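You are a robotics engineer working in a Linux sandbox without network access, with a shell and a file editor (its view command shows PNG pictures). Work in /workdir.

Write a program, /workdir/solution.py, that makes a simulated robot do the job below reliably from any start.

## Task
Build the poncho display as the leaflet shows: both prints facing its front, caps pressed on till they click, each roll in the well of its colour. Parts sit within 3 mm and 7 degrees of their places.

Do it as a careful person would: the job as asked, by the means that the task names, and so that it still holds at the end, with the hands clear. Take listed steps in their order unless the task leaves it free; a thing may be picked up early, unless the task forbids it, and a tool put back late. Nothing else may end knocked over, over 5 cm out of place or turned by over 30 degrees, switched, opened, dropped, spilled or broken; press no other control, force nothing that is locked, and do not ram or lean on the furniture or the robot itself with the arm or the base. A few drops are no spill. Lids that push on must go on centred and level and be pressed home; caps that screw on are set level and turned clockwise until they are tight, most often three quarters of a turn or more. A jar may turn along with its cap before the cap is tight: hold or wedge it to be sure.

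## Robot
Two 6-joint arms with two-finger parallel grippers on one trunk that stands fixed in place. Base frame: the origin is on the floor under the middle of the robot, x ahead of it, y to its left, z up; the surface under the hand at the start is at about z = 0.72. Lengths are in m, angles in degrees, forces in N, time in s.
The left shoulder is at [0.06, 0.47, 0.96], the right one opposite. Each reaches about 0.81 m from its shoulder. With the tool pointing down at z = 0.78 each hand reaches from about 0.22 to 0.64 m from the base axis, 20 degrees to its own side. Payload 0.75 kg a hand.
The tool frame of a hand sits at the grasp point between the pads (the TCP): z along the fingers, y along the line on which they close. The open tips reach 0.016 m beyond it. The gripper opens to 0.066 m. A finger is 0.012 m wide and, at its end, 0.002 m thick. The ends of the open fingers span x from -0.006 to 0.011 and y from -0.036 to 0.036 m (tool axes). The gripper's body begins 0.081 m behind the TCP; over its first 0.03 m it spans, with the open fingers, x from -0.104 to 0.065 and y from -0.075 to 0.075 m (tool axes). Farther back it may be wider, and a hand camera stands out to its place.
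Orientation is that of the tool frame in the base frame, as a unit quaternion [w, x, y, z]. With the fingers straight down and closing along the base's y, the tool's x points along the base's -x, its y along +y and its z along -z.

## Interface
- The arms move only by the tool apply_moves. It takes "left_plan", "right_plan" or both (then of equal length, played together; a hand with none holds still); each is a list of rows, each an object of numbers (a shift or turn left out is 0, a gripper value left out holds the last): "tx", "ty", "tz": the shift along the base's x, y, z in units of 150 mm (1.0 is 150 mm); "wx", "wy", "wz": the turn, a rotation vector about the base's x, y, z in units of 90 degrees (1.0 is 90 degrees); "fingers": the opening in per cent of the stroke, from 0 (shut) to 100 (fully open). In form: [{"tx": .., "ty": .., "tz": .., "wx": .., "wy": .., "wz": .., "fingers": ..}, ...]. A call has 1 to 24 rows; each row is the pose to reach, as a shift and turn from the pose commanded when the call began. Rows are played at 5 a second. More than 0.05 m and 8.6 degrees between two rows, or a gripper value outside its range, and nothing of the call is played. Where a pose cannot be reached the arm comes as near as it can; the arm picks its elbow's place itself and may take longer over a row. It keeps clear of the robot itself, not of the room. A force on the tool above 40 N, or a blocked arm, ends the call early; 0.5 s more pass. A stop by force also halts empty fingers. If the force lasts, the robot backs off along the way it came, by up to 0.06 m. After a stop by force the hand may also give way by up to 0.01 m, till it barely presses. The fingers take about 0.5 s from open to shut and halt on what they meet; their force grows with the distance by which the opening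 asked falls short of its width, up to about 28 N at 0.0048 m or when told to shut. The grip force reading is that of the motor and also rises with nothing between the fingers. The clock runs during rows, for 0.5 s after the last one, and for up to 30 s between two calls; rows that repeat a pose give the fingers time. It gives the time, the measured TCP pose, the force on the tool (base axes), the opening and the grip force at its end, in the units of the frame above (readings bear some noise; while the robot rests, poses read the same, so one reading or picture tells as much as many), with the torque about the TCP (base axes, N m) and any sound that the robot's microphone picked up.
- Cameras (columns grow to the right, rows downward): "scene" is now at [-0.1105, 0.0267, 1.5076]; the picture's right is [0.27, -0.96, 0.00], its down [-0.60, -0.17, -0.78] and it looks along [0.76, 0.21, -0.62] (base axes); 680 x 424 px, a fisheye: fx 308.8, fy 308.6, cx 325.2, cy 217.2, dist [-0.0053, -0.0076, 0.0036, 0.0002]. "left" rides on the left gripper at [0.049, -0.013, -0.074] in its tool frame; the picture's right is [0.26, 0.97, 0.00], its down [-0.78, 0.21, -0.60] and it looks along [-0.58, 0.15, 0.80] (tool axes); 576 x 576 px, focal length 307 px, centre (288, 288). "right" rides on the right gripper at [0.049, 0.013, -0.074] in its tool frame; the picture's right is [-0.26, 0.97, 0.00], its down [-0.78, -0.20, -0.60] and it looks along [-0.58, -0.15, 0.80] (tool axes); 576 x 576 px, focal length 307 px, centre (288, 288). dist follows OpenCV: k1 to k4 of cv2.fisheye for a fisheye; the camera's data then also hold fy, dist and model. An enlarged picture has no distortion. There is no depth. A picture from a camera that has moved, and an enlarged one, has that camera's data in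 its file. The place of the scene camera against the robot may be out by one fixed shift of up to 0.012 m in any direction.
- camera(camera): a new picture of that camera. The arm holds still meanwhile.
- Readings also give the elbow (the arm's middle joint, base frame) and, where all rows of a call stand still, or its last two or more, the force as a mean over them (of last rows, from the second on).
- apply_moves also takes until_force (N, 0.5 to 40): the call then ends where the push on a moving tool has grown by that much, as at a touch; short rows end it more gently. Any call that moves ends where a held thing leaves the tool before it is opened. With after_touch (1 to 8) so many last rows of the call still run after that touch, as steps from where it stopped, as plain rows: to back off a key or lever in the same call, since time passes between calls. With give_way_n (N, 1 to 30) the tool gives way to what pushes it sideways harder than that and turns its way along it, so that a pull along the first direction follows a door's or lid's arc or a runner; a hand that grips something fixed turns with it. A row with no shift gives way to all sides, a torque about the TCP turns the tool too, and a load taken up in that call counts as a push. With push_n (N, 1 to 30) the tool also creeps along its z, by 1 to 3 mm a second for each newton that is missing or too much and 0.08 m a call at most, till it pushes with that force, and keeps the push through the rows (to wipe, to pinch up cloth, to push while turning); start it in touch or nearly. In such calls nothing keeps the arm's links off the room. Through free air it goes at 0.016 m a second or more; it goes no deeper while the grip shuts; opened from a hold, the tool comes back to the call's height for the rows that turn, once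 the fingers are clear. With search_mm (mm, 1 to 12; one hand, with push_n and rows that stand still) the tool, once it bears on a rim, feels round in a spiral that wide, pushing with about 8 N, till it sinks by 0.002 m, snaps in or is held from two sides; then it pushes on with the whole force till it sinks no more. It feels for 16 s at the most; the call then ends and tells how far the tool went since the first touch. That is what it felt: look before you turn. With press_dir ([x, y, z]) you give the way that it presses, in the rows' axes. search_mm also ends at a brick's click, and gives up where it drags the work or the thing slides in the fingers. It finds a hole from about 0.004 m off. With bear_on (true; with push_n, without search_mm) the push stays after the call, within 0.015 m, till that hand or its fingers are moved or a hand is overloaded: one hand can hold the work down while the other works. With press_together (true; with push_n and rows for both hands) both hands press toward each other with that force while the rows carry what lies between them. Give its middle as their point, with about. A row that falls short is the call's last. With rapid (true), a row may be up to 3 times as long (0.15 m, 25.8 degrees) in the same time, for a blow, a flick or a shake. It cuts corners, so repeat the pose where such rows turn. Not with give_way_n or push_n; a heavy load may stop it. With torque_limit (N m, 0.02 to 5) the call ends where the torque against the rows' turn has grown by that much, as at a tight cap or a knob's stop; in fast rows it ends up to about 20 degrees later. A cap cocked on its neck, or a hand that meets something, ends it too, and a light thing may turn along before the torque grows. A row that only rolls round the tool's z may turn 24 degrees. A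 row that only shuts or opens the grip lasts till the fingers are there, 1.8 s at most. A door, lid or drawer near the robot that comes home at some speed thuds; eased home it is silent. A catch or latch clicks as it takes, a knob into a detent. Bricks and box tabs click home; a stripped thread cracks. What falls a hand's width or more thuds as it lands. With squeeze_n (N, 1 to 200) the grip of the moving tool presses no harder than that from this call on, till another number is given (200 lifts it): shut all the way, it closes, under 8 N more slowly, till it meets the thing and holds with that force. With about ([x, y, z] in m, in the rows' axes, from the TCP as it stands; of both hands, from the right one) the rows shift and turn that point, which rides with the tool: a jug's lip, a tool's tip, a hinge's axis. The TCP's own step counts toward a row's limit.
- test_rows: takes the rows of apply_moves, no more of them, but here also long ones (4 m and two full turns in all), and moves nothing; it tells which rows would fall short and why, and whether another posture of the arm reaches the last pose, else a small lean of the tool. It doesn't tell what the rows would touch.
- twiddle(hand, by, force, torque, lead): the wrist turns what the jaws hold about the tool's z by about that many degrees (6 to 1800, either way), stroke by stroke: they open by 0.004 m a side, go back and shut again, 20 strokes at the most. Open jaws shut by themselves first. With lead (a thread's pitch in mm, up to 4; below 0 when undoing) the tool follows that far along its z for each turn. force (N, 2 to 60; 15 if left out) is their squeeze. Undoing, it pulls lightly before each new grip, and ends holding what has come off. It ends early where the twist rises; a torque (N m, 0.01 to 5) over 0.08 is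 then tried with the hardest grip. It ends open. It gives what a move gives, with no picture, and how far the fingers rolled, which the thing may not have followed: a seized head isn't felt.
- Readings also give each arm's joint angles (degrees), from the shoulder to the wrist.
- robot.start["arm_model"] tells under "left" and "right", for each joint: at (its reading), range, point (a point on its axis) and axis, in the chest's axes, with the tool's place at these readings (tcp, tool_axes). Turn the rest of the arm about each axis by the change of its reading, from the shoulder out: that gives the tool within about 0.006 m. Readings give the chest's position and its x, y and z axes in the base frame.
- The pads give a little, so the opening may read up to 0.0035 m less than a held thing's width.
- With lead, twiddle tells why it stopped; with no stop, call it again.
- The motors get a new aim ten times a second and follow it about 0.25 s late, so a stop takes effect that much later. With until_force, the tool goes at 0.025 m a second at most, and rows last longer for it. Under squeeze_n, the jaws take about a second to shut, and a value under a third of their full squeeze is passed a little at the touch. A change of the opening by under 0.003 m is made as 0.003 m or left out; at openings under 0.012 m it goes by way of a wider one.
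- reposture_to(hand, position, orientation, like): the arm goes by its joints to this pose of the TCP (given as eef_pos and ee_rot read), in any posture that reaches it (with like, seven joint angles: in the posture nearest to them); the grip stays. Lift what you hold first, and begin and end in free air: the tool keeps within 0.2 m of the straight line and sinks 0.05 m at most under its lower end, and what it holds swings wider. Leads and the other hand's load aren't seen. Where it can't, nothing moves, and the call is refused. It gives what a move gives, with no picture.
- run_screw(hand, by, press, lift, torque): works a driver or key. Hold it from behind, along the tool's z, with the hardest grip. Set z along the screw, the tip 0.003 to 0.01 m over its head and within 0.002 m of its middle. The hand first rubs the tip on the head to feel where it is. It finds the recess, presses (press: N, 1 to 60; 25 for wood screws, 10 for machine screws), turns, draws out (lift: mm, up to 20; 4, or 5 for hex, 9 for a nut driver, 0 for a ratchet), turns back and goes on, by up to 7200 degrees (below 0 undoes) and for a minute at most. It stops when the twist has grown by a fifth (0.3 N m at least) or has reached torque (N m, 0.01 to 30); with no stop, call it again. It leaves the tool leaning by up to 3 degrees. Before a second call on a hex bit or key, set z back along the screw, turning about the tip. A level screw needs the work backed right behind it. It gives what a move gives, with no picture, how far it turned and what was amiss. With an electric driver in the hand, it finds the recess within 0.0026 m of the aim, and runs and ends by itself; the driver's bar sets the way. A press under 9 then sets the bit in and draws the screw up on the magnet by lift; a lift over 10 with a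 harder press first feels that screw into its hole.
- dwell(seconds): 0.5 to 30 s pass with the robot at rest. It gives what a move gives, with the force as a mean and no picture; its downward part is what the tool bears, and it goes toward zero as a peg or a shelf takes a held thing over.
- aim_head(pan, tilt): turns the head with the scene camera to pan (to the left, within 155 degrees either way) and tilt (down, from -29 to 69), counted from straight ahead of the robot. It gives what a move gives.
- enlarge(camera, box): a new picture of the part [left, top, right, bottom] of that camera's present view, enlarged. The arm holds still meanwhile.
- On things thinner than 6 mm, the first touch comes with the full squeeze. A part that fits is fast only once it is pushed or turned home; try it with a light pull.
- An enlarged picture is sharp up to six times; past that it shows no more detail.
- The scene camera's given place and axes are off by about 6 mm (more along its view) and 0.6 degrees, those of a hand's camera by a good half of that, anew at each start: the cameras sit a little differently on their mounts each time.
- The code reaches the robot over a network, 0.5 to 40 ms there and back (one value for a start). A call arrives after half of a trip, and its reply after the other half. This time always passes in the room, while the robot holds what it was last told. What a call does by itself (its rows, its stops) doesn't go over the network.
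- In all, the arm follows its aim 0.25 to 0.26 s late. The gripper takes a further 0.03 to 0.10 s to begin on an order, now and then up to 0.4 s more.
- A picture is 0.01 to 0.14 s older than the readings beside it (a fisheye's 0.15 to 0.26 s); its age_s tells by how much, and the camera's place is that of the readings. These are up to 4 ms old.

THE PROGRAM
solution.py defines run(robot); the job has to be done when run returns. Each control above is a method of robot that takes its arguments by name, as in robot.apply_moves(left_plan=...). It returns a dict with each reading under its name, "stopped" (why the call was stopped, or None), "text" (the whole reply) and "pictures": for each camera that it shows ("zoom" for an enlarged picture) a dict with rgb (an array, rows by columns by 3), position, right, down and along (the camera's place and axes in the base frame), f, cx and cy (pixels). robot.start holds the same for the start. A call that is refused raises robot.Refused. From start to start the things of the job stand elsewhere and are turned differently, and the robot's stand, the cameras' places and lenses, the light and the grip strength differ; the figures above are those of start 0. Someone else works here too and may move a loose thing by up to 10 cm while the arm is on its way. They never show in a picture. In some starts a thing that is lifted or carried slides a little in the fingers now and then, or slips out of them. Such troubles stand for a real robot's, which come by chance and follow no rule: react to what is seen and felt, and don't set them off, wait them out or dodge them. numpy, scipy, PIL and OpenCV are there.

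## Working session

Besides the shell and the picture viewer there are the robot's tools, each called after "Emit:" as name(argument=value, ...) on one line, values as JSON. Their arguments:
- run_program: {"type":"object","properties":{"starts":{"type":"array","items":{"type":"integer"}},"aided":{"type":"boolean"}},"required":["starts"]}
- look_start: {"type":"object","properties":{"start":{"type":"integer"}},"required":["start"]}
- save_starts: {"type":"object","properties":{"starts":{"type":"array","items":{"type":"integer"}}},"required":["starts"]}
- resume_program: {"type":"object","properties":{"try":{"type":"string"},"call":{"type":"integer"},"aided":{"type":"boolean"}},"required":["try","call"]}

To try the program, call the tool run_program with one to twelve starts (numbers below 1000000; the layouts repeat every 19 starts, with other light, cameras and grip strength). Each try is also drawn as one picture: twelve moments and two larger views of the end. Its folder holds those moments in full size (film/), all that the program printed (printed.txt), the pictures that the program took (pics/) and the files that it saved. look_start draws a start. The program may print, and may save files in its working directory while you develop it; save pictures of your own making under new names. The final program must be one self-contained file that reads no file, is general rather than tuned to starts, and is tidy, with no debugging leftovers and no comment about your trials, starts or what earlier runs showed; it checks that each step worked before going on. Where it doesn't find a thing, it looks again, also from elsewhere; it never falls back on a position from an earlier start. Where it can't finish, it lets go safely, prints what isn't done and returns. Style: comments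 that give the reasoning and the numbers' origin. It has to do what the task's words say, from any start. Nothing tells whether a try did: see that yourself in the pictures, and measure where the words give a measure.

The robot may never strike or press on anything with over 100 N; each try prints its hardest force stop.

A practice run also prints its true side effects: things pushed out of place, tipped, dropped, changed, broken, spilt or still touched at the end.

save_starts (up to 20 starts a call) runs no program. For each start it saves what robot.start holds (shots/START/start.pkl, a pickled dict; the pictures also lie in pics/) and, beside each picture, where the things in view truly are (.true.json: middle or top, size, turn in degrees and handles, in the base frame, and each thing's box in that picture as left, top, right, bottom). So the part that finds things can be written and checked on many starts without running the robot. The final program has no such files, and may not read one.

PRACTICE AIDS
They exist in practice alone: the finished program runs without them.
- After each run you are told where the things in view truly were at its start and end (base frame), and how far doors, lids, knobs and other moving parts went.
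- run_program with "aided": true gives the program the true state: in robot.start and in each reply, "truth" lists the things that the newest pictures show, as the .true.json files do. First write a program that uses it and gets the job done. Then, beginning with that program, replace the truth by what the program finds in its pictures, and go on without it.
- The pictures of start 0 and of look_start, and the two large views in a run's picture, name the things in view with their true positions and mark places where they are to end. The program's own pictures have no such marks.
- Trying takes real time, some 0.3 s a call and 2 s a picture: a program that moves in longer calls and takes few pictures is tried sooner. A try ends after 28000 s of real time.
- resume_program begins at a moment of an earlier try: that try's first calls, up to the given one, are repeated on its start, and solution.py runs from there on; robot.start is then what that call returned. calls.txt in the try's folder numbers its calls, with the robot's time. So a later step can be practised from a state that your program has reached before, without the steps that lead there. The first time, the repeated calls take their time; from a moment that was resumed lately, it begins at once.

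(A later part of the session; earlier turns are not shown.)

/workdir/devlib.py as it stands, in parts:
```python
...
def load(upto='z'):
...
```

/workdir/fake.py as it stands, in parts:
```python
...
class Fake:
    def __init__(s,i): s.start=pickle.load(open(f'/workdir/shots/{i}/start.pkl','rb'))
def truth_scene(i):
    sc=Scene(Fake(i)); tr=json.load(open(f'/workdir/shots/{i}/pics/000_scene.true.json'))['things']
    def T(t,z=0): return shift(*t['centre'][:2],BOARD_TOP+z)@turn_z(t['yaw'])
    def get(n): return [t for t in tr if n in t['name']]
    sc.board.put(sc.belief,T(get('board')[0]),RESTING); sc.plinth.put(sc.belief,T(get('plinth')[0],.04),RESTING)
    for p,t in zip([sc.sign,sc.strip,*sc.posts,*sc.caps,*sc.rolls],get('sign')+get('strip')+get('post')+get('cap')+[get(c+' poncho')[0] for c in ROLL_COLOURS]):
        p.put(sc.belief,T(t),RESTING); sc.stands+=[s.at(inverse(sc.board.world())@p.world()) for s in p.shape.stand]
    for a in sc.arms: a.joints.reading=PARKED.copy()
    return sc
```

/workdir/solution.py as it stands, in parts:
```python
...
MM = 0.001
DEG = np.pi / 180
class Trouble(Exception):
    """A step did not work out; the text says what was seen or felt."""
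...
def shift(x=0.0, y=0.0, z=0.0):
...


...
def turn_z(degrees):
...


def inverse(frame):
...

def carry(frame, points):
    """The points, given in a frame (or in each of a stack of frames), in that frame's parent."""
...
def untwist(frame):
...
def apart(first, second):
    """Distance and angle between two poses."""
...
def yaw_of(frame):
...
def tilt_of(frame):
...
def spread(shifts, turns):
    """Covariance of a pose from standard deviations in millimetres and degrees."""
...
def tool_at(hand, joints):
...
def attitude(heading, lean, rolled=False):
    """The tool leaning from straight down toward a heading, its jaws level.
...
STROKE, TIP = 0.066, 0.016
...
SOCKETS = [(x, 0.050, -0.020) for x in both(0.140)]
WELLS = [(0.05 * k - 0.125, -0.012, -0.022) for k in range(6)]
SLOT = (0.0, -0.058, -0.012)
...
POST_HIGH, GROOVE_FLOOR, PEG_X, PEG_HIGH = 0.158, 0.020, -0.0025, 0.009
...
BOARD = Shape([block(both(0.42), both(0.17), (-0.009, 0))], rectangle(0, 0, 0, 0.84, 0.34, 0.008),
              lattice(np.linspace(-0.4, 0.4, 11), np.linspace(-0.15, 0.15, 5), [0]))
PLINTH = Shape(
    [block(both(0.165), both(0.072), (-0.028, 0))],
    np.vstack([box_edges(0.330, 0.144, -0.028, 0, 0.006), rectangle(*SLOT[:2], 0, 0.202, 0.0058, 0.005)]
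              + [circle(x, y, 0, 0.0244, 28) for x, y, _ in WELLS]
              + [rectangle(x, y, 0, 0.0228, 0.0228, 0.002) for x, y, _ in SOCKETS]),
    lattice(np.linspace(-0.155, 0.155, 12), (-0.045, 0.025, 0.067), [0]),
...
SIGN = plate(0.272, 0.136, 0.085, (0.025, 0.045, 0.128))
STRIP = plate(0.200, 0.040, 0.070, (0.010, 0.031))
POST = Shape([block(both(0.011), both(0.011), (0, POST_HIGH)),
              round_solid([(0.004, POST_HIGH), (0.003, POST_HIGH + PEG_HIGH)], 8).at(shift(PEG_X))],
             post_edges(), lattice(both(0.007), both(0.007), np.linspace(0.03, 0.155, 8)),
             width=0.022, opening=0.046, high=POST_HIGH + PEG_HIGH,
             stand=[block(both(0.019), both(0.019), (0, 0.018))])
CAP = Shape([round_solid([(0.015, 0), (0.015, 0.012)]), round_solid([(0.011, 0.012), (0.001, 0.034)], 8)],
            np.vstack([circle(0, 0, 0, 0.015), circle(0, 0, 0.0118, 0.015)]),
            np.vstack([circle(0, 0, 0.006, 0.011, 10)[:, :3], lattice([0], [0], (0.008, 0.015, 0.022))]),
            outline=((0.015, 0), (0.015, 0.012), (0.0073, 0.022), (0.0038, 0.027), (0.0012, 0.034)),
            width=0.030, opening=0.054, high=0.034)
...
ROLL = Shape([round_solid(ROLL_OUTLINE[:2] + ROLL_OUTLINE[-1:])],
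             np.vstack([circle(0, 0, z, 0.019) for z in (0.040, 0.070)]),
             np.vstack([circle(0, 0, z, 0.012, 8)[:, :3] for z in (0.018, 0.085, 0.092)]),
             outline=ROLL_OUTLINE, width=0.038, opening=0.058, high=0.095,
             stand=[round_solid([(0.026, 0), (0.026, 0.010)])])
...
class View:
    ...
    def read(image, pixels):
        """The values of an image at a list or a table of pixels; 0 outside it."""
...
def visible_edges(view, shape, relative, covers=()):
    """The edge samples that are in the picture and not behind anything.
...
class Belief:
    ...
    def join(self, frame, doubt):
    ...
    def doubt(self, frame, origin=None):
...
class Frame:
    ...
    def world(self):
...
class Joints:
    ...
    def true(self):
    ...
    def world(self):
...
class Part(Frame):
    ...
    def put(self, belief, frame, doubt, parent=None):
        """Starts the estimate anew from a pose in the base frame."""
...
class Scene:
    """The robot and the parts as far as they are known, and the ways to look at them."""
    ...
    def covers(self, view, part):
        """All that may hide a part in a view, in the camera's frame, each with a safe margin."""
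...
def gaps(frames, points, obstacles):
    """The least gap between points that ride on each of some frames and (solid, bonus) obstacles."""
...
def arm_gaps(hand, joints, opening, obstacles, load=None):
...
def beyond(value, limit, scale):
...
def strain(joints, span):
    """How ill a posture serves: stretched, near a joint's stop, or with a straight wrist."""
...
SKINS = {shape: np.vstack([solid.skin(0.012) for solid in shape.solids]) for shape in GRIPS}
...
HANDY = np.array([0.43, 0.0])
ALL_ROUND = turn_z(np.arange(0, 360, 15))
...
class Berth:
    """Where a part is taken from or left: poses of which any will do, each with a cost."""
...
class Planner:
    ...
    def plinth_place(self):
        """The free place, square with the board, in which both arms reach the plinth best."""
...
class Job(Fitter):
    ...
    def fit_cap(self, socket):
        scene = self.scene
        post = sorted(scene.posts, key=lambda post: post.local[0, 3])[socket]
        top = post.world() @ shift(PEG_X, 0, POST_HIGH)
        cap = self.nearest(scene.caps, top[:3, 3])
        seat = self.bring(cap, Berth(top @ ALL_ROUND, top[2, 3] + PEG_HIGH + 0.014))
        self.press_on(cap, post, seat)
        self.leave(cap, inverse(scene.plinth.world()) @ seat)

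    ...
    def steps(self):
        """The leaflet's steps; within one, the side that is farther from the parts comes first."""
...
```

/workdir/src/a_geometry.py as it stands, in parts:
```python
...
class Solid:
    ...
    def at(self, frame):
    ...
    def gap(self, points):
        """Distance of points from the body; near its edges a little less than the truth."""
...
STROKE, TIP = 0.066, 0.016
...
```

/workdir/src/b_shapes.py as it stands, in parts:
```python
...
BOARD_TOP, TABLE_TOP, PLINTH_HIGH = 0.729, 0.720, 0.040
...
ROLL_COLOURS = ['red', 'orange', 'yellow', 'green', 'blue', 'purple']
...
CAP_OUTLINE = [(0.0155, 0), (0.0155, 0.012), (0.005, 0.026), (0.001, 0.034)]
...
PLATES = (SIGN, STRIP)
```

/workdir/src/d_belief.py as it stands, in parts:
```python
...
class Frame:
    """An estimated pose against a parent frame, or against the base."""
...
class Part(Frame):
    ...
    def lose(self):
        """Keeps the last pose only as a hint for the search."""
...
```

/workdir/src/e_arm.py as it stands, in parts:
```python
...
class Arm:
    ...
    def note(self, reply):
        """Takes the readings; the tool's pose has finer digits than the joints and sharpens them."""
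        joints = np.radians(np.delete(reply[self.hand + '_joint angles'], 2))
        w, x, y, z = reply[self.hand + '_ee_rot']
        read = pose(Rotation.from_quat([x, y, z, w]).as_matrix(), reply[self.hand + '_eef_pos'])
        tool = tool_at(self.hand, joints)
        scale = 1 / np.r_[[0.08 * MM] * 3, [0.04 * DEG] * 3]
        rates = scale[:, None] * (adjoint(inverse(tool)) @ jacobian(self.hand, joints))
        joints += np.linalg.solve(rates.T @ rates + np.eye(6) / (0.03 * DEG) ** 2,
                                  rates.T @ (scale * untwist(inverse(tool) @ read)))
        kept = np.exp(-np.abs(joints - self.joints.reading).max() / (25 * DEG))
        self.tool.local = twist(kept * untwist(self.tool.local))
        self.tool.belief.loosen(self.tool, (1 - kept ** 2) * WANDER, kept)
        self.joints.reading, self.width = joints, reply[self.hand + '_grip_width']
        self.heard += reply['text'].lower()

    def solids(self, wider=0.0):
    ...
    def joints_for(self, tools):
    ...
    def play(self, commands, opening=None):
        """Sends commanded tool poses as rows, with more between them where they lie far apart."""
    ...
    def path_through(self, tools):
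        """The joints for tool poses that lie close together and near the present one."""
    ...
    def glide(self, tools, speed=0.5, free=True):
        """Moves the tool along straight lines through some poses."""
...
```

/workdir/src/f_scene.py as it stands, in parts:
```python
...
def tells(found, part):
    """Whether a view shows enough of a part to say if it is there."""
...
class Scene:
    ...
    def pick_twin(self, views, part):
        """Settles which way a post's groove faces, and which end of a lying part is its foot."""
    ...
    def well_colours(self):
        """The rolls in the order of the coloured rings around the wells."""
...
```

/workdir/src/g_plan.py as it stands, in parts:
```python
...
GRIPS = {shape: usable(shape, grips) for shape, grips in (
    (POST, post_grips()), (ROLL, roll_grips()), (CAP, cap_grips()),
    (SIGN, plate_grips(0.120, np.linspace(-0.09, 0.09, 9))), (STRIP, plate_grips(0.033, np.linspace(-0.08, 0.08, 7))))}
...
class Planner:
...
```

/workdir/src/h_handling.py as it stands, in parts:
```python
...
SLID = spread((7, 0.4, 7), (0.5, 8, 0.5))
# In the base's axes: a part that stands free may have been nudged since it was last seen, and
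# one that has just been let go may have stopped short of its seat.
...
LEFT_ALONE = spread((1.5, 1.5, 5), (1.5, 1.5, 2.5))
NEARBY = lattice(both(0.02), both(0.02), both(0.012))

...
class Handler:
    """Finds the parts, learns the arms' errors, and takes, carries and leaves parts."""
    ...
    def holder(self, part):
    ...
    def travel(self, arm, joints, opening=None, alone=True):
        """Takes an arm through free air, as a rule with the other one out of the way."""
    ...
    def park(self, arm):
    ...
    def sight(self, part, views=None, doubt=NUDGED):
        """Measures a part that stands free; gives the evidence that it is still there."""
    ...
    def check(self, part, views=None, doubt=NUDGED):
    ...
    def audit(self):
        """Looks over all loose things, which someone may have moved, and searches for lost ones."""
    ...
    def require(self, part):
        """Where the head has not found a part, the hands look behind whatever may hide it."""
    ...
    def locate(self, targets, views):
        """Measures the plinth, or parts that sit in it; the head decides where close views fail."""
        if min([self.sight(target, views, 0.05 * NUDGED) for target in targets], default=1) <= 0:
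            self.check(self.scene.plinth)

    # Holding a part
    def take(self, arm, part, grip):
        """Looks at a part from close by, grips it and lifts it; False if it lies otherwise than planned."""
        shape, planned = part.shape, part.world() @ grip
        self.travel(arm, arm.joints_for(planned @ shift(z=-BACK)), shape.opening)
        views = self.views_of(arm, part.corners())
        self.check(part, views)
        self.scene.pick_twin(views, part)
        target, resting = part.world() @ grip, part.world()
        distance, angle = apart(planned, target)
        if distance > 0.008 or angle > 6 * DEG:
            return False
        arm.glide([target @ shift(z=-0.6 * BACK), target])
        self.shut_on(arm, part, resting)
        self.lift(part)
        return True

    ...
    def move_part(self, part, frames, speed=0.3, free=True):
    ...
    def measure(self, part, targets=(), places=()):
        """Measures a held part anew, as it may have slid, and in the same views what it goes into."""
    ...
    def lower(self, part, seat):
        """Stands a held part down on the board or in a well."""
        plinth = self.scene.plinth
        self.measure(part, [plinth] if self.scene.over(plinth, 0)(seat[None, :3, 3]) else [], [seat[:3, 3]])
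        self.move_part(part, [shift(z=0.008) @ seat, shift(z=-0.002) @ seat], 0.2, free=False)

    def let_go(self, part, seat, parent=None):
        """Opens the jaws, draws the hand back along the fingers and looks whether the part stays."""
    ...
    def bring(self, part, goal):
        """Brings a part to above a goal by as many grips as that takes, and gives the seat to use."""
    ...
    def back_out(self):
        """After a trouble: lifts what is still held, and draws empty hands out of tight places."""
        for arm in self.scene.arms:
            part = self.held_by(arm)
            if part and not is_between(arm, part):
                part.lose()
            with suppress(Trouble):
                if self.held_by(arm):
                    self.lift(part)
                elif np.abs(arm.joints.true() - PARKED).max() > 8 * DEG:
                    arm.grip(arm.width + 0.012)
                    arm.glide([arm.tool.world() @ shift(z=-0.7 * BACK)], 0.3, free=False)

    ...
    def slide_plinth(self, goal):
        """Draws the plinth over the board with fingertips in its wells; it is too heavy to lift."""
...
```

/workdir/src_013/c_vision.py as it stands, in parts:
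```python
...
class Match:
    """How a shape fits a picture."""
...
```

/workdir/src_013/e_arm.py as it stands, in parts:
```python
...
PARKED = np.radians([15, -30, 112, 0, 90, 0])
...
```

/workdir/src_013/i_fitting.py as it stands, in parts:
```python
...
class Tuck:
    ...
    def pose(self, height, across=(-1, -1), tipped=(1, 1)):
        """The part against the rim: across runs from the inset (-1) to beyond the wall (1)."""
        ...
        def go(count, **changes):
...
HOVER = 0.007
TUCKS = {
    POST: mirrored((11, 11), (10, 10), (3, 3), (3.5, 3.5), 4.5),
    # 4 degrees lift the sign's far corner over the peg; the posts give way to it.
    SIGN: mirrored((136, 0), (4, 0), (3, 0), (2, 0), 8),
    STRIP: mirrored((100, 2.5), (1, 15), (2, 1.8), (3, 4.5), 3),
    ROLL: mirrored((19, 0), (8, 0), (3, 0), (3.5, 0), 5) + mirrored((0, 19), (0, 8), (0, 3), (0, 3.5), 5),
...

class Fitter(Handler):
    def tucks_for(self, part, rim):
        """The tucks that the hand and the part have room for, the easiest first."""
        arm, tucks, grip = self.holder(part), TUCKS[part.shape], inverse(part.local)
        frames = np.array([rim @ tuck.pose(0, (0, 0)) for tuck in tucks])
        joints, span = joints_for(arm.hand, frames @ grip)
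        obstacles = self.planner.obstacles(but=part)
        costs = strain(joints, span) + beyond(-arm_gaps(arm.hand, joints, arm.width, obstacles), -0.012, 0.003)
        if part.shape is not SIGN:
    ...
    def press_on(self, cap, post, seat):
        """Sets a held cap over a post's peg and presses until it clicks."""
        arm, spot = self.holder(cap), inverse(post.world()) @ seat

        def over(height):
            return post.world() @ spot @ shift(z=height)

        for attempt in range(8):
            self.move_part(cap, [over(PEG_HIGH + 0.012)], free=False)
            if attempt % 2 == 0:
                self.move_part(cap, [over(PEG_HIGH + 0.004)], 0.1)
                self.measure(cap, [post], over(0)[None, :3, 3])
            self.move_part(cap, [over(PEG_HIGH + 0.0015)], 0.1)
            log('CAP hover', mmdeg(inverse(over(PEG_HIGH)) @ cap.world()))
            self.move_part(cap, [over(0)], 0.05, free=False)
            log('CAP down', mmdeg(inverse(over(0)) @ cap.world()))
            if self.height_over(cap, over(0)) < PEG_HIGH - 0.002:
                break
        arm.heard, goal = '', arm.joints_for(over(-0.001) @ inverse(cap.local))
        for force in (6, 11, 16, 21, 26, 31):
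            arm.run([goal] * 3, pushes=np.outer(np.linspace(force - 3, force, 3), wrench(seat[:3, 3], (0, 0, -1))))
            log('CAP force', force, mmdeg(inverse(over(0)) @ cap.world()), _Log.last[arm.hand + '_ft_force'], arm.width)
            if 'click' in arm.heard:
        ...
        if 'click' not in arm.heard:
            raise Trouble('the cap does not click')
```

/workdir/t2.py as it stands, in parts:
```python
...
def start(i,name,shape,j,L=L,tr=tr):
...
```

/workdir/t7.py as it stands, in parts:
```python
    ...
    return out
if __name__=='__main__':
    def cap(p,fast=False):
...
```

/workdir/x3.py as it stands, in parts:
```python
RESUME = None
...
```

```bash
cd /workdir; python3 - <<'EOF'
p='src/h_handling.py'; s=open(p).read()
old=s[s.index("# In the base's axes: a part that stands free"):s.index("NEARBY =")]
s=s.replace(old,'''# In the base's axes: since it was last seen a part may have been nudged over the board, or have
# wobbled in its hole; one that has just been let go may have stopped short of its seat.
NUDGED = spread((2, 2, 0), (0, 0, 1.5))
WOBBLED = spread(0.2, 0.5)
LEFT_ALONE = spread((1.5, 1.5, 5), (1.5, 1.5, 2.5))
''')
s=s.replace('''        if min([self.sight(target, views, 0.05 * NUDGED) for target in targets], default=1) <= 0:
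            self.check(self.scene.plinth)
''','''        plinth = self.scene.plinth
        evidence = [self.sight(target, views, 0.05 * NUDGED if target is plinth else WOBBLED) for target in targets]
        if min(evidence, default=1) <= 0:
            self.check(plinth)
''')
s=s.replace('''        self.check(part, views)
        self.scene.pick_twin(views, part)
        target, resting''','''        self.check(part, views, NUDGED + WOBBLED)
        self.scene.pick_twin(views, part)
        target, resting''')
s=s.replace('''        self.check(part, views)
        self.scene.pick_twin(views, part)

    def put_down''','''        self.check(part, views, WOBBLED + 0.1 * NUDGED)
        self.scene.pick_twin(views, part)

    def put_down''')
s=s.replace("with suppress(Trouble):","with suppress(Trouble, self.scene.robot.Refused):")
open(p,'w').write(s)
p='src/e_arm.py'; s=open(p).read()
s=s.replace("        self.heard += reply['text'].lower()\n","        self.heard += ' '.join(row for row in reply['text'].splitlines() if row.startswith('heard'))\n")
open(p,'w').write(s)

p='src/i_fitting.py'; s=open(p).read()
s=s[:s.index("class Fitter(Handler):")]+'''def presses():
    """Tool poses in a cap's frame in which the ends of both fingers bear on its cone."""
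    (wide, low), (narrow, high) = CAP_OUTLINE[1:3]
    flank, leans = (wide - narrow) / (high - low), np.array([0, 10, 20, 30] * 2)
    # A pad cuts the cone in a hyperbola; the finger's end touches that where their slopes agree.
    slope = flank * np.tan(leans * DEG)
    x = -ASTRIDE / 2 * slope / np.sqrt(1 - slope ** 2)
    z = low + (wide - np.hypot(x, ASTRIDE / 2)) / flank
    return shift(x, 0, z) @ attitude(0, leans, np.arange(8) > 3) @ shift(-0.0025, 0, -TIP), (leans / 15) ** 2


ASTRIDE = 0.018     # the jaws' opening for pressing on a cap's cone
UNCLICKED = 0.0025  # a cap that has found the peg rests this far above its seat
DOWN = np.array([0, 0, -1.0])


class Fitter(Handler):
    """Puts held parts into their holes and onto their pegs."""

    def tucks_for(self, part, rim):
        """The tucks that the hand and the part have room for, the easiest first."""
        arm, tucks, grip = self.holder(part), TUCKS[part.shape], inverse(part.local)
        frames = np.array([rim @ tuck.pose(0, (0, 0)) for tuck in tucks])
        joints, span = joints_for(arm.hand, frames @ grip)
        obstacles = self.planner.obstacles(but=part)
        costs = strain(joints, span) + beyond(-arm_gaps(arm.hand, joints, arm.width, obstacles), -0.012, 0.003)
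        if part.shape is not SIGN:
            others = [(solid, 0) for other in self.scene.parts[1:] if other.known and other is not part
                      for solid in other.solids()]
            costs += beyond(-gaps(frames, SKINS[part.shape], others), -0.008, 0.002)
        return [tucks[k] for k in np.argsort(costs) if costs[k] < costs.min() + 3] or tucks

    def height_over(self, part, frame):
        """Of the highest point of a part's foot over the origin of a frame."""
        corners = part.shape.solids[0].corners
        return carry(inverse(frame) @ part.world(), corners[corners[:, 2] < MM])[:, 2].max()

    def tuck_in(self, part, rim, depth, targets):
        """Puts a held part into its hole; rim() gives its upright pose with the foot at the rim."""
        arm, tucks = self.holder(part), self.tucks_for(part, rim())
        for attempt in range(4):
            tuck = tucks[attempt // 2 % len(tucks)]
            self.move_part(part, [rim() @ tuck.pose(HOVER + 0.005), rim() @ tuck.pose(HOVER)], free=False)
            self.measure(part, targets)
            arm.run(arm.path_through(rim() @ tuck.poses() @ inverse(part.local)))
            if part.shape in PLATES:
                # With one end on the rim, a plate turns in the fingers and the arm cannot tell.
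                self.measure(part, targets)
            if self.height_over(part, rim()) < -0.002 and self.push_home(part, rim, depth, targets):
                return
            lift = HOVER + 0.005 - self.height_over(part, rim())
            self.move_part(part, [shift(z=lift) @ part.world()], free=False)
        raise Trouble(f'the {part.name} does not go in')

    def push_home(self, part, rim, depth, targets):
        """Tells whether a part that seems to have entered its hole goes all the way down."""
        # A short push first: a long one on a part that stands on the rim would twist it out of the grip.
        if not self.push_down(part, rim() @ shift(z=-min(depth, 0.008))):
            return False
        for _ in range(2):
            self.push_down(part, rim() @ shift(z=-depth))
            self.measure(part, targets)
            if not 0.003 < self.height_over(part, rim()) + depth < depth - 0.004:
                break
        return self.height_over(part, rim()) + depth < 0.004

    def push_down(self, part, seat):
        """Slides a part down its hole to a seat, rocking it if it sticks."""
        arm = self.holder(part)
        self.move_part(part, [shift(z=-0.002) @ seat], 0.2, free=False)
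        for force in (3, 6):
            if self.height_over(part, seat) < 0.0025:
                break
            angles = np.linspace(0, 4 * np.pi, 20)
            sway = 0.003 * np.sin(angles / 4)
            frames = shift(sway * np.cos(angles), sway * np.sin(angles), -0.002) @ seat
            forces = np.outer(np.minimum(np.sin(angles / 4) * 2, 1), force * DOWN)
            arm.run(arm.path_through(frames @ inverse(part.local)), forces=forces)
        return self.height_over(part, seat) < 0.003

    def set_on_peg(self, cap, post, seat):
        """Pecks for the peg: a cap that misses it stops some 6 mm higher than one that finds it.

        Sliding it about would not help, as the post's top would go along within its play."""
        spot = inverse(post.world()) @ seat
        aside = np.array([(0, 0), (0, 0), (0, 0), (1, 0), (-1, 0), (0, 1), (0, -1), (0, 0)]) * 1.5 * MM
        for attempt, (x, y) in enumerate(aside):
            def over(height):
                return post.world() @ spot @ shift(x, y, height)

            self.move_part(cap, [over(PEG_HIGH + 0.012)], free=False)
            if attempt % 2 == 0:
                self.move_part(cap, [over(PEG_HIGH + 0.005)], 0.1, free=False)
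                self.measure(cap, [post], [over(0)[:3, 3]])
            self.move_part(cap, [over(PEG_HIGH + 0.0015)], 0.1, free=False)
            self.move_part(cap, [over(0.001)], 0.05, free=False)
            if self.height_over(cap, over(0)) < 0.0055:
                # The cap may have slid in the fingers instead.
                self.measure(cap, [post], [over(0)[:3, 3]])
                if self.height_over(cap, over(0)) < 0.0055:
                    return self.let_go(cap, post.world() @ spot @ shift(z=UNCLICKED), post)
        raise Trouble('the cap does not find the peg')

    def has_clicked(self):
        return any(word in arm.heard for arm in self.scene.arms for word in ('snap', 'click'))

    def press_on(self, cap, seat):
        """Presses a cap till it clicks. That takes 15 to 20 N, about what would slide it through a grip."""
        berth, (tools, liking), choices = Berth(seat @ ALL_ROUND, seat[2, 3] + 0.025), presses(), []
        for arm in self.scene.arms:
            poses = berth.seats[:, None] @ tools
            way = np.abs(arm.joints_for(poses) - arm.joints.true()).max(-1)
            costs = self.planner.costs(arm, cap, berth, tools) + liking + way
            choices.append((costs.min(), arm, poses.reshape(-1, 4, 4)[costs.argmin()]))
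        cost, arm, tool = min(choices, key=lambda choice: choice[0])
        if np.isinf(cost):
            raise Trouble('no hand can press on the cap')
        self.travel(arm, arm.joints_for(shift(z=0.03) @ tool), ASTRIDE)
        arm.glide([shift(z=0.01) @ tool, tool], 0.15, free=False)
        goal, force = arm.joints_for(tool), 0
        while force < 22 and not self.has_clicked() and arm.tool.world()[2, 3] > tool[2, 3] - 0.008:
            arm.run([goal] * 3, forces=np.outer(force + np.arange(1, 4), DOWN))
            force += 3
        arm.run([goal] * 4, forces=np.outer(np.linspace(force, 0, 5)[1:], DOWN))
        arm.glide([shift(z=0.035) @ tool], 0.3, free=False)
'''
open(p,'w').write(s)
EOF
cat > src/j_job.py <<'EOF'


# --------------------------------------------------------------------------------- the job

class Job(Fitter):
    """The leaflet's steps. Each starts from how things are, so that it can simply be tried again."""

    def __init__(self, robot):
        super().__init__(robot)
        self.seats = {}             # of the parts that are in place, in the plinth's frame
        self.slides, self.rolls = 0, []

    def nearest(self, parts, place):
        """Of two parts that are alike, the one to use for a place."""
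        return min((part for part in parts if part not in self.seats), key=lambda part: (
            not self.holder(part), not part.known, np.linalg.norm(part.world()[:3, 3] - place)))

    def sits(self, part, seat, above=0.003):
        """The task's 3 mm and 7 degrees. Sideways a hole leaves less, but a picture may be 2 mm off."""
        error = inverse(self.scene.plinth.world() @ seat) @ part.world()
        middle = np.array([[0, 0, part.shape.high / 2]])
        x, y, z = (carry(error, middle) - middle)[0]
        angle = tilt_of(error) if part.shape.outline else apart(AS_IT_IS, error)[1] / DEG
        return part.known and not self.holder(part) and -0.005 < z < above and np.hypot(x, y) < 0.005 and angle < 7

    def accept(self, part, seat):
        plinth = self.scene.plinth
        if not self.sits(part, seat):
            raise Trouble(f'the {part.name} does not sit right')
        if part.parent is None:
            part.put(part.world(), WOBBLED, plinth)
        self.seats[part] = seat

    def posts_in_order(self):
        return sorted(self.scene.posts, key=lambda post: self.seats[post][0, 3])

    def read_wells(self):
        self.require(self.scene.plinth)
        self.rolls = self.scene.well_colours()

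    def place_plinth(self):
        """Brings the plinth within easy reach; after five slides the work goes on where it is."""
        plinth = self.scene.plinth
        while self.slides < 5:
            goal = self.planner.plinth_place()
            distance, angle = apart(plinth.world(), goal)
            if distance < (0.025 if plinth.world()[0, 3] < HANDY[0] + 0.025 else 0.012) and angle < 5 * DEG:
                break
            self.slides += 1
            self.slide_plinth(goal)

    def fit_into_plinth(self, part, seat, heights=(0.0,)):
        """A part may be let go at one of some heights above its seat if the hand cannot get down there."""
        plinth, heights = self.scene.plinth, np.array(heights)
        if not self.sits(part, seat):
            turns = ALL_ROUND if part.shape.outline else AS_IT_IS[None]
            seats = plinth.world() @ seat @ (shift(z=heights)[:, None] @ turns).reshape(-1, 4, 4)
            goal = Berth(seats, plinth.world()[2, 3] + 0.014, np.repeat((heights / 0.008) ** 2, len(turns)))
            chosen = self.bring(part, goal)
            index = np.argmin(np.abs(seats - chosen).sum((1, 2)))
            turned, depth = seat @ turns[index % len(turns)], -seat[2, 3] - heights[index // len(turns)]
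            self.tuck_in(part, lambda: plinth.world() @ shift(z=-seat[2, 3]) @ turned, depth, [plinth])
            self.let_go(part, plinth.world() @ turned, plinth)
        self.accept(part, seat)

    def fit_post(self, socket):
        seat = shift(*SOCKETS[socket]) @ turn_z(180 * socket)
        self.fit_into_plinth(self.nearest(self.scene.posts, (self.scene.plinth.world() @ seat)[:3, 3]), seat)

    def fit_sign(self):
        sign, plinth, posts = self.scene.sign, self.scene.plinth, self.posts_in_order()
        seat = shift(y=SOCKETS[0][1], z=SOCKETS[0][2] + GROOVE_FLOOR)

        def rim():
            tops = np.array([carry(post.world(), np.array([[0, 0, POST_HIGH]]))[0] for post in posts])
            return shift(*tops.mean(0)) @ turn_z(np.degrees(np.arctan2(*(tops[1] - tops[0])[1::-1])))

        if not self.sits(sign, seat):
            # From up to 6 cm above its seat the sign slides down the grooves by itself.
            heights = np.linspace(0, 0.06, 5)
            goal = Berth(plinth.world() @ seat @ shift(z=heights), rim()[2, 3] + 0.022, (heights / 0.025) ** 2)
            chosen = self.bring(sign, goal)
            self.tuck_in(sign, rim, rim()[2, 3] - chosen[2, 3], posts)
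            self.let_go(sign, plinth.world() @ seat, plinth)
        self.accept(sign, seat)

    def fit_cap(self, socket):
        plinth, post, peg = self.scene.plinth, self.posts_in_order()[socket], shift(PEG_X, 0, POST_HIGH)
        top = post.world() @ peg
        cap = self.nearest(self.scene.caps, top[:3, 3])

        def on_peg():
            return self.sits(cap, inverse(plinth.world()) @ post.world() @ peg, UNCLICKED + 0.0035)

        if not self.has_clicked():
            if not on_peg():
                self.set_on_peg(cap, post, self.bring(cap, Berth(top @ ALL_ROUND, top[2, 3] + PEG_HIGH + 0.014)))
            if not on_peg():
                raise Trouble('the cap does not sit on the peg')
            self.press_on(cap, post.world() @ peg)
        if not self.has_clicked():
            cap.lose()
            raise Trouble('the cap does not click')
        for arm in self.scene.arms:
            arm.heard = ''
        cap.put(post.world() @ peg, WOBBLED, post)
        self.seats[cap] = self.seats[post] @ peg

    def fit_strip(self):
        self.fit_into_plinth(self.scene.strip, shift(*SLOT))

    def fit_roll(self, well):
        self.fit_into_plinth(self.rolls[well], shift(*WELLS[well]), (0, 0.012))

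    def stages(self):
        """Lists of tasks; those of one list may be done in any order, but all before the next list."""
        yield [(self.survey,)]
        yield [(self.calibrate, arm) for arm in self.scene.arms]
        yield [(self.read_wells,)]
        yield [(self.place_plinth,)]
        # Each row is filled toward the hand that brings the parts, so that none stands in its way.
        order = 1 if self.scene.plinth.world()[1, 0] < 0 else -1
        yield [(self.fit_post, socket) for socket in range(2)[::order]]
        yield [(self.fit_sign,)]
        yield [(self.fit_cap, socket) for socket in range(2)[::order]]
        yield [(self.fit_strip,)]
        yield [(self.place_plinth,)]
        yield [(self.fit_roll, well) for well in range(6)[::-order]]

    def free_hands(self, but=()):
        for part in map(self.held_by, self.scene.arms):
            if part and part.shape not in but:
                self.put_down(part)

    def attempt(self, task, *arguments):
        """Tries a task up to six times, each time after a look at how things are now."""
        for tries in range(6):
            try:
                if self.scene.stands:
                    self.audit()
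                if tries in (2, 4):
                    # A new grip may do better; a plate, though, would fall over when let go.
                    self.free_hands(but=PLATES)
                task(*arguments)
                return True
            except (Trouble, ValueError, self.scene.robot.Refused) as trouble:
                print(f'{task.__name__}: {trouble}')
                self.back_out()
        return False

    def withdraw(self):
        self.free_hands()
        for arm in self.scene.arms:
            self.park(arm)

    def inspect(self):
        """Looks at the finished display, as far as the head sees it."""
        view = self.scene.view(np.vstack([part.corners() for part in (self.scene.plinth, *self.seats)]))
        self.locate([self.scene.plinth], [view])
        for part, seat in list(self.seats.items()):
            if self.sight(part, [view], WOBBLED) < 0 and self.sight(part, doubt=WOBBLED) < 0 or not self.sits(part, seat):
                del self.seats[part]

    def build(self):
        for stage in self.stages():
            failed = False
            for task in stage:
                if not self.attempt(*task):
                    failed = True
                    if not self.attempt(self.withdraw):
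                        break
            if failed:
                break
        if self.scene.stands and self.attempt(self.withdraw):
            self.attempt(self.inspect)
        undone = [part.name for part in self.scene.parts[1:] if part not in self.seats]
        print('Not in place: ' + ', '.join(undone) if undone else 'The display is built.')


def run(robot):
    Job(robot).build()
EOF
cat > dev.py <<'EOF'


# ===================================================================== development hooks
import pickle as _pk, time as _time, io as _io, traceback as _tb, os as _os
np.set_printoptions(precision=2, suppress=True, linewidth=200)
class _Log:
    f = open('dev.txt', 'w'); bin = open('dev.pkl', 'wb'); calls = 0; t = 0; views = 0; truth = None; cpu0 = _time.process_time(); quiet = 0
def log(*a):
    print(f'[{_Log.calls:3d} {_Log.t:5.0f}s]', *a, file=_Log.f, flush=True)
def dump(*a): _pk.dump(a, _Log.bin); _Log.bin.flush()
class _Robot:
    def __init__(s, r): s._r = r; s.start = r.start; s.Refused = r.Refused
    def __getattr__(s, name):
        def call(**kw):
            try: rep = getattr(s._r, name)(**kw)
            except Exception as e: log('REFUSED', name, str(e)[:300]); raise
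            finally: _Log.calls += 1
            t0 = _Log.t; _Log.t = rep.get('time_s', _Log.t)
            if rep.get('truth'): _Log.truth = rep['truth']
            if name not in ('enlarge', 'camera'):
                if name == 'reposture_to' and _Log.calls > 3:
                    h = kw['hand']; log('   reposture', h, f'{_Log.t - t0:.1f}s moved', ((np.array(rep[h + '_eef_pos']) - _Log.last[h + '_eef_pos']) * 1e3).round(1))
                _Log.last = rep
                extra = [l for l in rep['text'].split('\n') if l and not l.startswith(('time_s', 'left_', 'right_', 'chest', 'head', 'left joints allow', 'right joints allow', 'stops so far'))]
                if extra or rep['stopped']: log('   text:', name, extra, rep['stopped'] if rep['stopped'] not in extra else '')
            return rep
        return call
def mmdeg(T): x = untwist(T); return np.r_[x[:3] * 1e3, np.degrees(x[3:])].round(1)
_view = Scene.view
def _view2(self, points, arm=None):
    v = _view(self, points, arm); _Log.views += 1; v.no = _Log.views; v.cam = arm.hand if arm else 'scene'
    dump('view', v.no, v.cam, _Log.calls, cv2.imencode('.jpg', v.rgb[..., ::-1], [1, 94])[1].tobytes(), v.focal, v.centre, v.eye.world(), _Log.truth); return v
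Scene.view = _view2
_fit = Scene.fit
_SH = {BOARD: 'BOARD', PLINTH: 'PLINTH', SIGN: 'SIGN', STRIP: 'STRIP', POST: 'POST', CAP: 'CAP', ROLL: 'ROLL'}
def _fit2(self, view, part, doubt=None):
    import sys
    t = _time.process_time(); m = _fit(self, view, part, doubt); dt = _time.process_time() - t
    if sys._getframe(1).f_code.co_name == 'audit' and (m.share > part.shape.sure or not tells(m, part)): return m
    exp = inverse(view.eye.world()) @ part.world(); cov = self.covers(view, part)
    E = visible_edges(view, part.shape, m.relative, cov)
    d = self.belief.doubt(part, view.eye) + spread(0.2, 0.1) if doubt is None else doubt
    dump('fit', view.no, part.name, _SH[part.shape], exp, d, m.relative, m.share, E.astype(np.float32), [(s.corners.astype(np.float32), s.planes.astype(np.float32), g) for s, g in cov])
    log(f'   fit v{view.no} {view.cam[0]} {part.name} n={m.count} share={m.share:.2f} d={mmdeg(inverse(exp) @ m.relative)} {dt:.1f}s')
    return m
Scene.fit = _fit2
_follow = Arm.follow
def _follow2(self, path, speed=1.0, opening=None, free=True):
    q0 = self.joints.reading.copy(); t0 = _Log.t
    try: _follow(self, path, speed, opening, free)
    finally:
        goal = np.array(path[-1]); T = tool_at(self.hand, goal); e = (self.joints.world()[:3, 3] - T[:3, 3]) * 1e3
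        cmd = joints_for(self.hand, self.command)[0]
        dump('move', self.hand, q0, np.array(path) - self.joints.offset, cmd, self.joints.reading.copy(), free, speed, self.width)
        log(f'   {self.hand[0]} move {_Log.t - t0:.1f}s to {T[:3, 3].round(3).tolist()} err {e.round(1)} dq {np.degrees(self.joints.true() - goal).round(2)} w={self.width * 1e3:.1f} F={_Log.last[self.hand + "_ft_force"]}')
Arm.follow = _follow2
_run = Arm.run
def _run2(self, rows, opening=None, forces=None):
    r = _run(self, rows, opening, forces)
    if forces is not None and abs(forces[-1][2]) + abs(forces[0][2]) > 0:
        log(f'   {self.hand[0]} push {np.round(forces[-1], 1)} err {((self.joints.world() - tool_at(self.hand, rows[-1]))[:3, 3] * 1e3).round(1)} w={self.width * 1e3:.1f} F={_Log.last[self.hand + "_ft_force"]}')
    return r
Arm.run = _run2
class _P(_pk.Pickler):
    def persistent_id(s, o):
        if isinstance(o, _Robot): return ('robot',)
        if isinstance(o, Shape): return ('g', _SH[o])
        if isinstance(o, type) and globals().get(o.__name__) is o and o.__module__ == Scene.__module__: return ('g', o.__name__)
    def reducer_override(s, o):
        if not isinstance(o, (type, Shape, _Robot)) and type(o).__module__ == Scene.__module__ and hasattr(o, '__dict__') and not callable(o): return (object.__new__, (type(o),), o.__dict__)
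        return NotImplemented
def checkpoint(job, tag):
    _P(open(f'ck_{_Log.calls}_{tag}.pkl', 'wb')).dump((job, _Log.calls, _Log.views)); log('CHECKPOINT', tag, 'cpu', round(_time.process_time() - _Log.cpu0))
def restore(robot, path):
    class U(_pk.Unpickler):
        def persistent_load(s, p): return robot if p[0] == 'robot' else globals()[p[1]]
    job, _Log.calls, _Log.views = U(open(path, 'rb')).load(); return job

def _trace(cls, name, fmt):
    f = getattr(cls, name)
    def g(self, *a, **k):
        t = _time.process_time(); r = f(self, *a, **k); log(name.upper(), fmt(self, r, *a), f'{_time.process_time() - t:.1f}s cpu'); return r
    g.__name__ = name; setattr(cls, name, g)
def _desc(g): return f"x{g[0,3]*1e3:.0f} z{g[2,3]*1e3:.0f} lean{np.degrees(np.arccos(np.clip(-g[2,2], -1, 1))):.0f} head{np.degrees(np.arctan2(g[1,2],g[0,2])):.0f}{' rolled' if g[2,0]>1e-6 else ''}"
def _at(p): return f'{p.name} at {p.world()[:3, 3].round(3).tolist()} yaw {yaw_of(p.world()):.0f} tilt {tilt_of(p.world()):.0f}'
_trace(Planner, 'leg', lambda s, r, part, *a: f'{part.name} cost {r.cost:.1f} ' + (f'{r.arm.hand} {r.berth.kind} [{_desc(r.grip)}]' + (f' -> [{_desc(r.next_grip)}]' if r.next_grip is not None else '') if r.arm else ''))
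_trace(Planner, 'hook', lambda s, r, arm, *a: f'{arm.hand} {r is not None and _desc(r)}')
_trace(Planner, 'plinth_place', lambda s, r: f'{_at(s.scene.plinth)} -> {r[:2, 3].round(3).tolist()} {yaw_of(r):.0f}')
_trace(Fitter, 'height_over', lambda s, r, part, frame: f'{part.name} {r*1e3:.1f} rel {mmdeg(inverse(frame) @ part.world())}')
_trace(Arm, 'haul', lambda s, r, tool, force: f'{s.hand} lag {r[0]*1e3:.1f} err {((s.tool.world()[:3,3]-tool[:3,3])*1e3).round(1)} force {np.round(force, 1)} F {_Log.last[s.hand+"_ft_force"]}')
_trace(Arm, 'grip', lambda s, r, o: f'{s.hand} {o*1e3:.0f} -> {s.width*1e3:.1f}')
_trace(Scene, 'confirm', lambda s, r, views, part, *a: f'{part.name} {r:.0f}' + (f' grip [{_desc(inverse(part.local))}] {mmdeg(part.local)[:3]}' if part.parent in [x.tool for x in s.arms] else ''))
_trace(Scene, 'find', lambda s, r, part, *a: _at(part) if r else part.name + ' not found')
_trace(Scene, 'well_colours', lambda s, r: [x.colour for x in r])
_trace(Job, 'sits', lambda s, r, part, seat, *a: f'{part.name} {r} {mmdeg(inverse(s.scene.plinth.world() @ seat) @ part.world())}')
_trace(Part, 'lose', lambda s, r: _at(s))
_back = Handler.back_out
def _back2(self): log('TROUBLE', _tb.format_exc()[-700:]); _back(self)
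Handler.back_out = _back2
_attempt = Job.attempt
def _attempt2(self, task, *a):
    _Log.step += 1
    if _Log.step <= getattr(self, 'done', 0): return True
    if _Log.step > STOP: return True
    log('STEP', _Log.step, task.__name__, [getattr(x, 'hand', x) for x in a]); r = _attempt(self, task, *a)
    self.done = _Log.step; checkpoint(self, f'step{_Log.step}'); return r
Job.attempt = _attempt2; _Log.step = 0; STOP = 999; RESUME = None
def run(robot):
    robot = _Robot(robot)
    try: (restore(robot, RESUME) if RESUME else Job(robot)).build()
    except Exception:
        log(_tb.format_exc()); print(_tb.format_exc()[-600:])
EOF
echo "" > x3.py; sed -i 's/put(sc.belief,/put(/g; s/RESTING/STANDING/g' fake.py; ./build.sh x3.py; python3 -m pyflakes solution.py 2>/dev/null | head; cat devlib.py; cat t3.py; cat t6.py | head -40
```

```text
2371 solution.py
import pickle, json, glob, os, sys, time
import numpy as np, cv2
np.set_printoptions(precision=4, suppress=True, linewidth=170)
def source(upto='z'):
    return ''.join(open(f).read() for f in sorted(glob.glob('/workdir/src/*.py')) if os.path.basename(f)[0] <= upto)
def load(upto='z'):
    import types
    m = types.ModuleType('sol'); sys.modules['sol'] = m
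    s = source(upto); open('/tmp/sol_cat.py', 'w').write(s)
    exec(compile(s, '/tmp/sol_cat.py', 'exec'), m.__dict__); return m
from fake import *
def desc(g):
    z=g[:3,2]; lean=np.degrees(np.arccos(-z[2])); return f"x{g[0,3]*1e3:.0f} z{g[2,3]*1e3:.0f} l{lean:.0f}{'r' if g[2,0]>1e-6 else ''}"
def simulate(i,verbose=True):
    sc=truth_scene(i); pl=Planner(sc); B=sc.board.world(); T=yaw_of(sc.plinth.world())>0
    mid=shift(*B[:3,3])@turn_z(yaw_of(B)+90)
    dx=max(.025 if T else -.012,min(sc.plinth.world()[0,3],.44)-B[0,3]); dy=np.clip(-.5*B[1,3],-.02,.03)
    sc.plinth.local=mid@shift(dx,dy,.04)@turn_z(90 if T else -90); P=sc.plinth.world(); top=P[2,3]
    out=[]
    def bring(part,goal):
        holder=None; txt=''
        for n in range(4):
            t0=time.time(); leg=pl.leg(part,goal,holder)
            if not np.isfinite(leg.cost):
                txt+='FAIL'; part.put(sc.belief,goal.seats[0],RESTING); break
            arm=leg.arm
            try:
                if holder is None:
                    q=arm.joints_for(part.world()@leg.grip@shift(z=-BACK)); r=pl.route(arm,q,part.shape.opening)
                arm.joints.reading=arm.joints_for(shift(z=.035)@part.world()@leg.grip)
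                part.put(sc.belief,arm.tool.world()@inverse(leg.grip),RESTING,arm.tool)
                c=pl.costs(arm,part,leg.berth,leg.grip[None])[:,0]; k=c.argmin()
                r=pl.route(arm,arm.joints_for(leg.berth.lifted()[k]@leg.grip),part.shape.width,part)
            except Trouble as e: txt+='NOROUTE '; k=0; r=[]
            seat=leg.berth.seats[k]
            txt+=f"{arm.hand[0].upper()}{leg.cost:.0f}[{desc(leg.grip)}]"+(f"+{(seat[2,3]-goal.seats[0,2,3])*1e3:.0f}" if leg.berth is goal and seat[2,3]-goal.seats[0,2,3]>.001 else '')
            if leg.berth.kind=='shift':
                arm.joints.reading=arm.joints_for(seat@leg.next_grip); part.put(sc.belief,seat,RESTING,arm.tool); holder=arm
            else:
                part.put(sc.belief,goal.seats[0] if leg.berth is goal else seat,RESTING); holder=None; arm.joints.reading=PARKED.copy()
            if leg.berth is goal: break
        out.append(part.name[:4]+':'+txt)
    t0=time.time()
    posts=sorted(sc.posts,key=lambda p:p.world()[0,3]); order=sorted(range(2),key=lambda k:-(P@shift(*SOCKETS[k]))[1,3])
    for p,k in zip(posts,order): bring(p,Berth((P@shift(*SOCKETS[k])@turn_z(180*k))[None],top+.012))
    h=np.array([0,.015,.03,.045,.06]); bring(sc.sign,Berth(P@shift(0,.05,h),top+.148,(h/.025)**2))
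    for c,p in zip(sc.caps,posts): bring(c,Berth(p.world()@shift(PEG_X,0,POST_HIGH)@ALL_ROUND,top+.155))
    bring(sc.strip,Berth((P@shift(*SLOT))[None],top+.012))
    for k in sorted(range(6),key=lambda k:(P@shift(*WELLS[k]))[1,3]):
        h=np.repeat([0,.012],24); bring(sc.rolls[k],Berth(P@shift(*WELLS[k])@shift(z=h)@np.tile(ALL_ROUND,(2,1,1)),top+.012,(h/.008)**2))
    print(i,'T' if T else 'N',B[:2,3],f'{time.time()-t0:.0f}s',' '.join(out),flush=True)
for i in map(int,sys.argv[1:]): simulate(i)
from fake import *
sc=truth_scene(18); pl=Planner(sc); P=sc.plinth.world(); arm=sc.arms[0]
leans=np.array([(h,l,r) for h in range(-90,46,15) for l in (22,34,44,54) for r in (0,1)])
depth=0.013/np.cos(leans[:,1]*DEG); hooks=attitude(*leans.T)@shift(-0.0025,0,depth-TIP)
for w in WELLS[:2]:
    p=carry(P,np.array([w]))[0]; print(p)
    for dz in (0,.022):
        q,span=joints_for('left',shift(*p)@shift(z=dz)@hooks); g=arm_gaps('left',q,0,pl.obstacles(arm,sc.plinth)); st=strain(q,span)
        print(dz,[(l.tolist(),round(s,1),round(gg*1e3)) for l,s,gg in zip(leans,st.tolist(),g.tolist()) if np.isfinite(s) and gg>0])
p=carry(P,np.array([WELLS[0]]))[0]+(0,0,.022)
q,span=joints_for('left',shift(*p)@hooks); g=arm_gaps('left',q,0,pl.obstacles(arm,sc.plinth)); st=strain(q,span)
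for l,s,gg,qq,sp in zip(leans,st,g,q,span):
    if l[2]==0 and l[1]>30: print(l,round(s,1),round(gg*1e3),np.degrees(qq).round(),round(sp,3))
```

```bash
cd /workdir; python3 - <<'EOF'
p='src/j_job.py'; s=open(p).read()
old=s[s.index("            turns = ALL_ROUND if part.shape.outline else AS_IT_IS[None]"):s.index("        self.accept(part, seat)\n\n    def fit_post")]
s=s.replace(old,'''            top, turns = plinth.world(), ALL_ROUND if part.shape.outline else AS_IT_IS[None]
            seats = top @ seat @ (shift(z=heights)[:, None] @ turns).reshape(-1, 4, 4)
            goal = Berth(seats, top[2, 3] + 0.014, np.repeat((heights / 0.008) ** 2, len(turns)))
            chosen = inverse(top) @ self.bring(part, goal)
            rim = shift(z=-chosen[2, 3]) @ chosen
            self.tuck_in(part, lambda: plinth.world() @ rim, -chosen[2, 3], [plinth])
            self.let_go(part, plinth.world() @ shift(z=seat[2, 3]) @ rim, plinth)
''')
s=s.replace('''                self.set_on_peg(cap, post, self.bring(cap, Berth(top @ ALL_ROUND, top[2, 3] + PEG_HIGH + 0.014)))
''','''                seat = self.bring(cap, Berth(top @ ALL_ROUND, top[2, 3] + PEG_HIGH + 0.014))
                self.set_on_peg(cap, post, peg @ inverse(top) @ seat)
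''')
open(p,'w').write(s)
p='src/i_fitting.py'; s=open(p).read()
s=s.replace("def set_on_peg(self, cap, post, seat):","def set_on_peg(self, cap, post, spot):").replace("        spot = inverse(post.world()) @ seat\n","")
open(p,'w').write(s)
EOF
cat > dry.py <<'EOF'
"""Dry run: perfect arms and eyes, no contact. usage: dry.py start[:drop=name,x,y,yaw,kind] ..."""
from devlib import *
S=load('z'); globals().update({k:v for k,v in S.__dict__.items() if not k.startswith('__')})
class Fake:
    class Refused(Exception): pass
    def __init__(s,i): s.start=pickle.load(open(f'/workdir/shots/{i}/start.pkl','rb'))
S.lead=lambda *a: np.zeros(6)
T=[0]; JOB=[None]; OUT=[]
def play(s,commands,opening=None):
    T[0]+=len(commands)*.2+.5
    s.joints.reading=joints_for(s.hand,np.array(commands[-1]))[0]; s.command=commands[-1]
    if opening is not None:
        s.width=min(opening,STROKE)
        for p in s_parts():
            if p.shape in GRIPS and min(sol.gap(s.tool.world()[None,:3,3]+.008*s.tool.world()[None,:3,2])[0] for sol in p.solids())<.003 and opening==0: s.width=p.shape.width-.001
def s_parts(): return JOB[0].scene.parts
Arm.play=play
def reset(s,j): s.joints.reading=j.copy(); s.command=tool_at(s.hand,j)
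Arm.reset=reset
_run=Arm.run
def run_(s,rows,opening=None,forces=None):
    if forces is not None and forces[-1][2]<-8: s.heard+='heard: snap'
    return _run(s,rows,opening,forces)
Arm.run=run_
class V:
    def __init__(s,eye): s.eye=eye
def view(s,points,arm=None): T[0]+=.3; assert points.shape[1]==3; return V(arm.eye if arm else s.eye)
Scene.view=view; Scene.overview=view; Scene.in_sight=lambda *a:100
Scene.fit=lambda s,v,p,d=None: Match(inverse(v.eye.world())@p.world(),100,.9,np.eye(6)*1e6,np.zeros(6))
Scene.well_colours=lambda s:s.rolls
def survey(j):
    sc=j.scene; tr=json.load(open(f'/workdir/shots/{j.no}/pics/000_scene.true.json'))['things']
    def T(t,z=0): return shift(*t['centre'][:2],BOARD_TOP+z)@turn_z(t['yaw'])
    def get(n): return [t for t in tr if n in t['name']]
    sc.eye=Frame(sc.belief,shift(-.1,0,1.5),spread(8,.6))
    sc.board.put(T(get('board')[0]),STANDING); sc.plinth.put(T(get('plinth')[0],.04),STANDING)
    for p,t in zip([sc.sign,sc.strip,*sc.posts,*sc.caps,*sc.rolls],get('sign')+get('strip')+get('post')+get('cap')+[get(c+' poncho')[0] for c in ROLL_COLOURS]):
        p.put(T(t),STANDING); sc.stands+=[s.at(inverse(sc.board.world())@p.world()) for s in p.shape.stand]
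    for a in sc.arms: a.reset(PARKED)
Job.survey=survey
def desc(g): return f"x{g[0,3]*1e3:.0f} z{g[2,3]*1e3:.0f} l{np.degrees(np.arccos(np.clip(-g[2,2],-1,1))):.0f}{'r' if g[2,0]>1e-6 else ''}"
_leg=Planner.leg
def leg(s,part,goal,holder=None):
    r=_leg(s,part,goal,holder); OUT.append(f"{part.name[:3]}:{r.arm.hand[0].upper()}{r.cost:.0f}[{desc(r.grip)}]{r.berth.kind[0] if r.berth.kind!='home' else ''}" if r.arm else part.name+':FAIL'); return r
Planner.leg=leg
_sl=Handler.slide_plinth
def sl(s,goal): OUT.append(f'slide{apart(s.scene.plinth.world(),goal)[0]*1e3:.0f}'); _sl(s,goal)
Handler.slide_plinth=sl
_back=Handler.back_out
def back(s):
    import traceback; e=sys.exc_info()[1]
    if not isinstance(e,Trouble): traceback.print_exc()
    _back(s)
Handler.back_out=back
def make(i):
    j=JOB[0]=Job(Fake(i)); j.no=i; T[0]=0; OUT.clear(); return j
if __name__=='__main__':
    for i in map(int,sys.argv[1:]):
        t=time.process_time(); j=make(i); j.build(); print(i,f'sim {T[0]:.0f}s cpu {time.process_time()-t:.0f}s',' '.join(OUT),flush=True)
EOF
timeout 500 python3 dry.py 5 2
```

```text
The display is built.
5 sim 550s cpu 23s pos:R4[x0 z70 l49]r pos:L0[x-0 z70 l49] pos:R0[x0 z90 l25] sig:R2[x68 z120 l44r] cap:R7[x0 z20 l10]r cap:L1[x-0 z20 l10] cap:R1[x0 z20 l10] str:R2[x27 z33 l0] pur:L2[x0 z75 l64r] blu:L2[x0 z75 l40] gre:L2[x0 z87 l28] yel:L2[x0 z87 l28] ora:L3[x0 z75 l64] red:L2[x0 z62 l64]
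The display is built.
2 sim 627s cpu 26s slide50 pos:R1[x0 z145 l60] pos:R0[x0 z110 l25] sig:R1[x-23 z120 l22] cap:R5[x3 z22 l40] cap:R1[x0 z20 l10] str:R7[x0 z33 l0]s str:R1[x-27 z33 l44r] red:L4[x0 z62 l0]r red:R0[x0 z75 l28] ora:L8[x0 z62 l0]r ora:R4[x0 z87 l52r] yel:L5[x0 z75 l40] gre:L1[x0 z75 l40] blu:L1[x0 z75 l52] pur:L1[x0 z62 l40]
```

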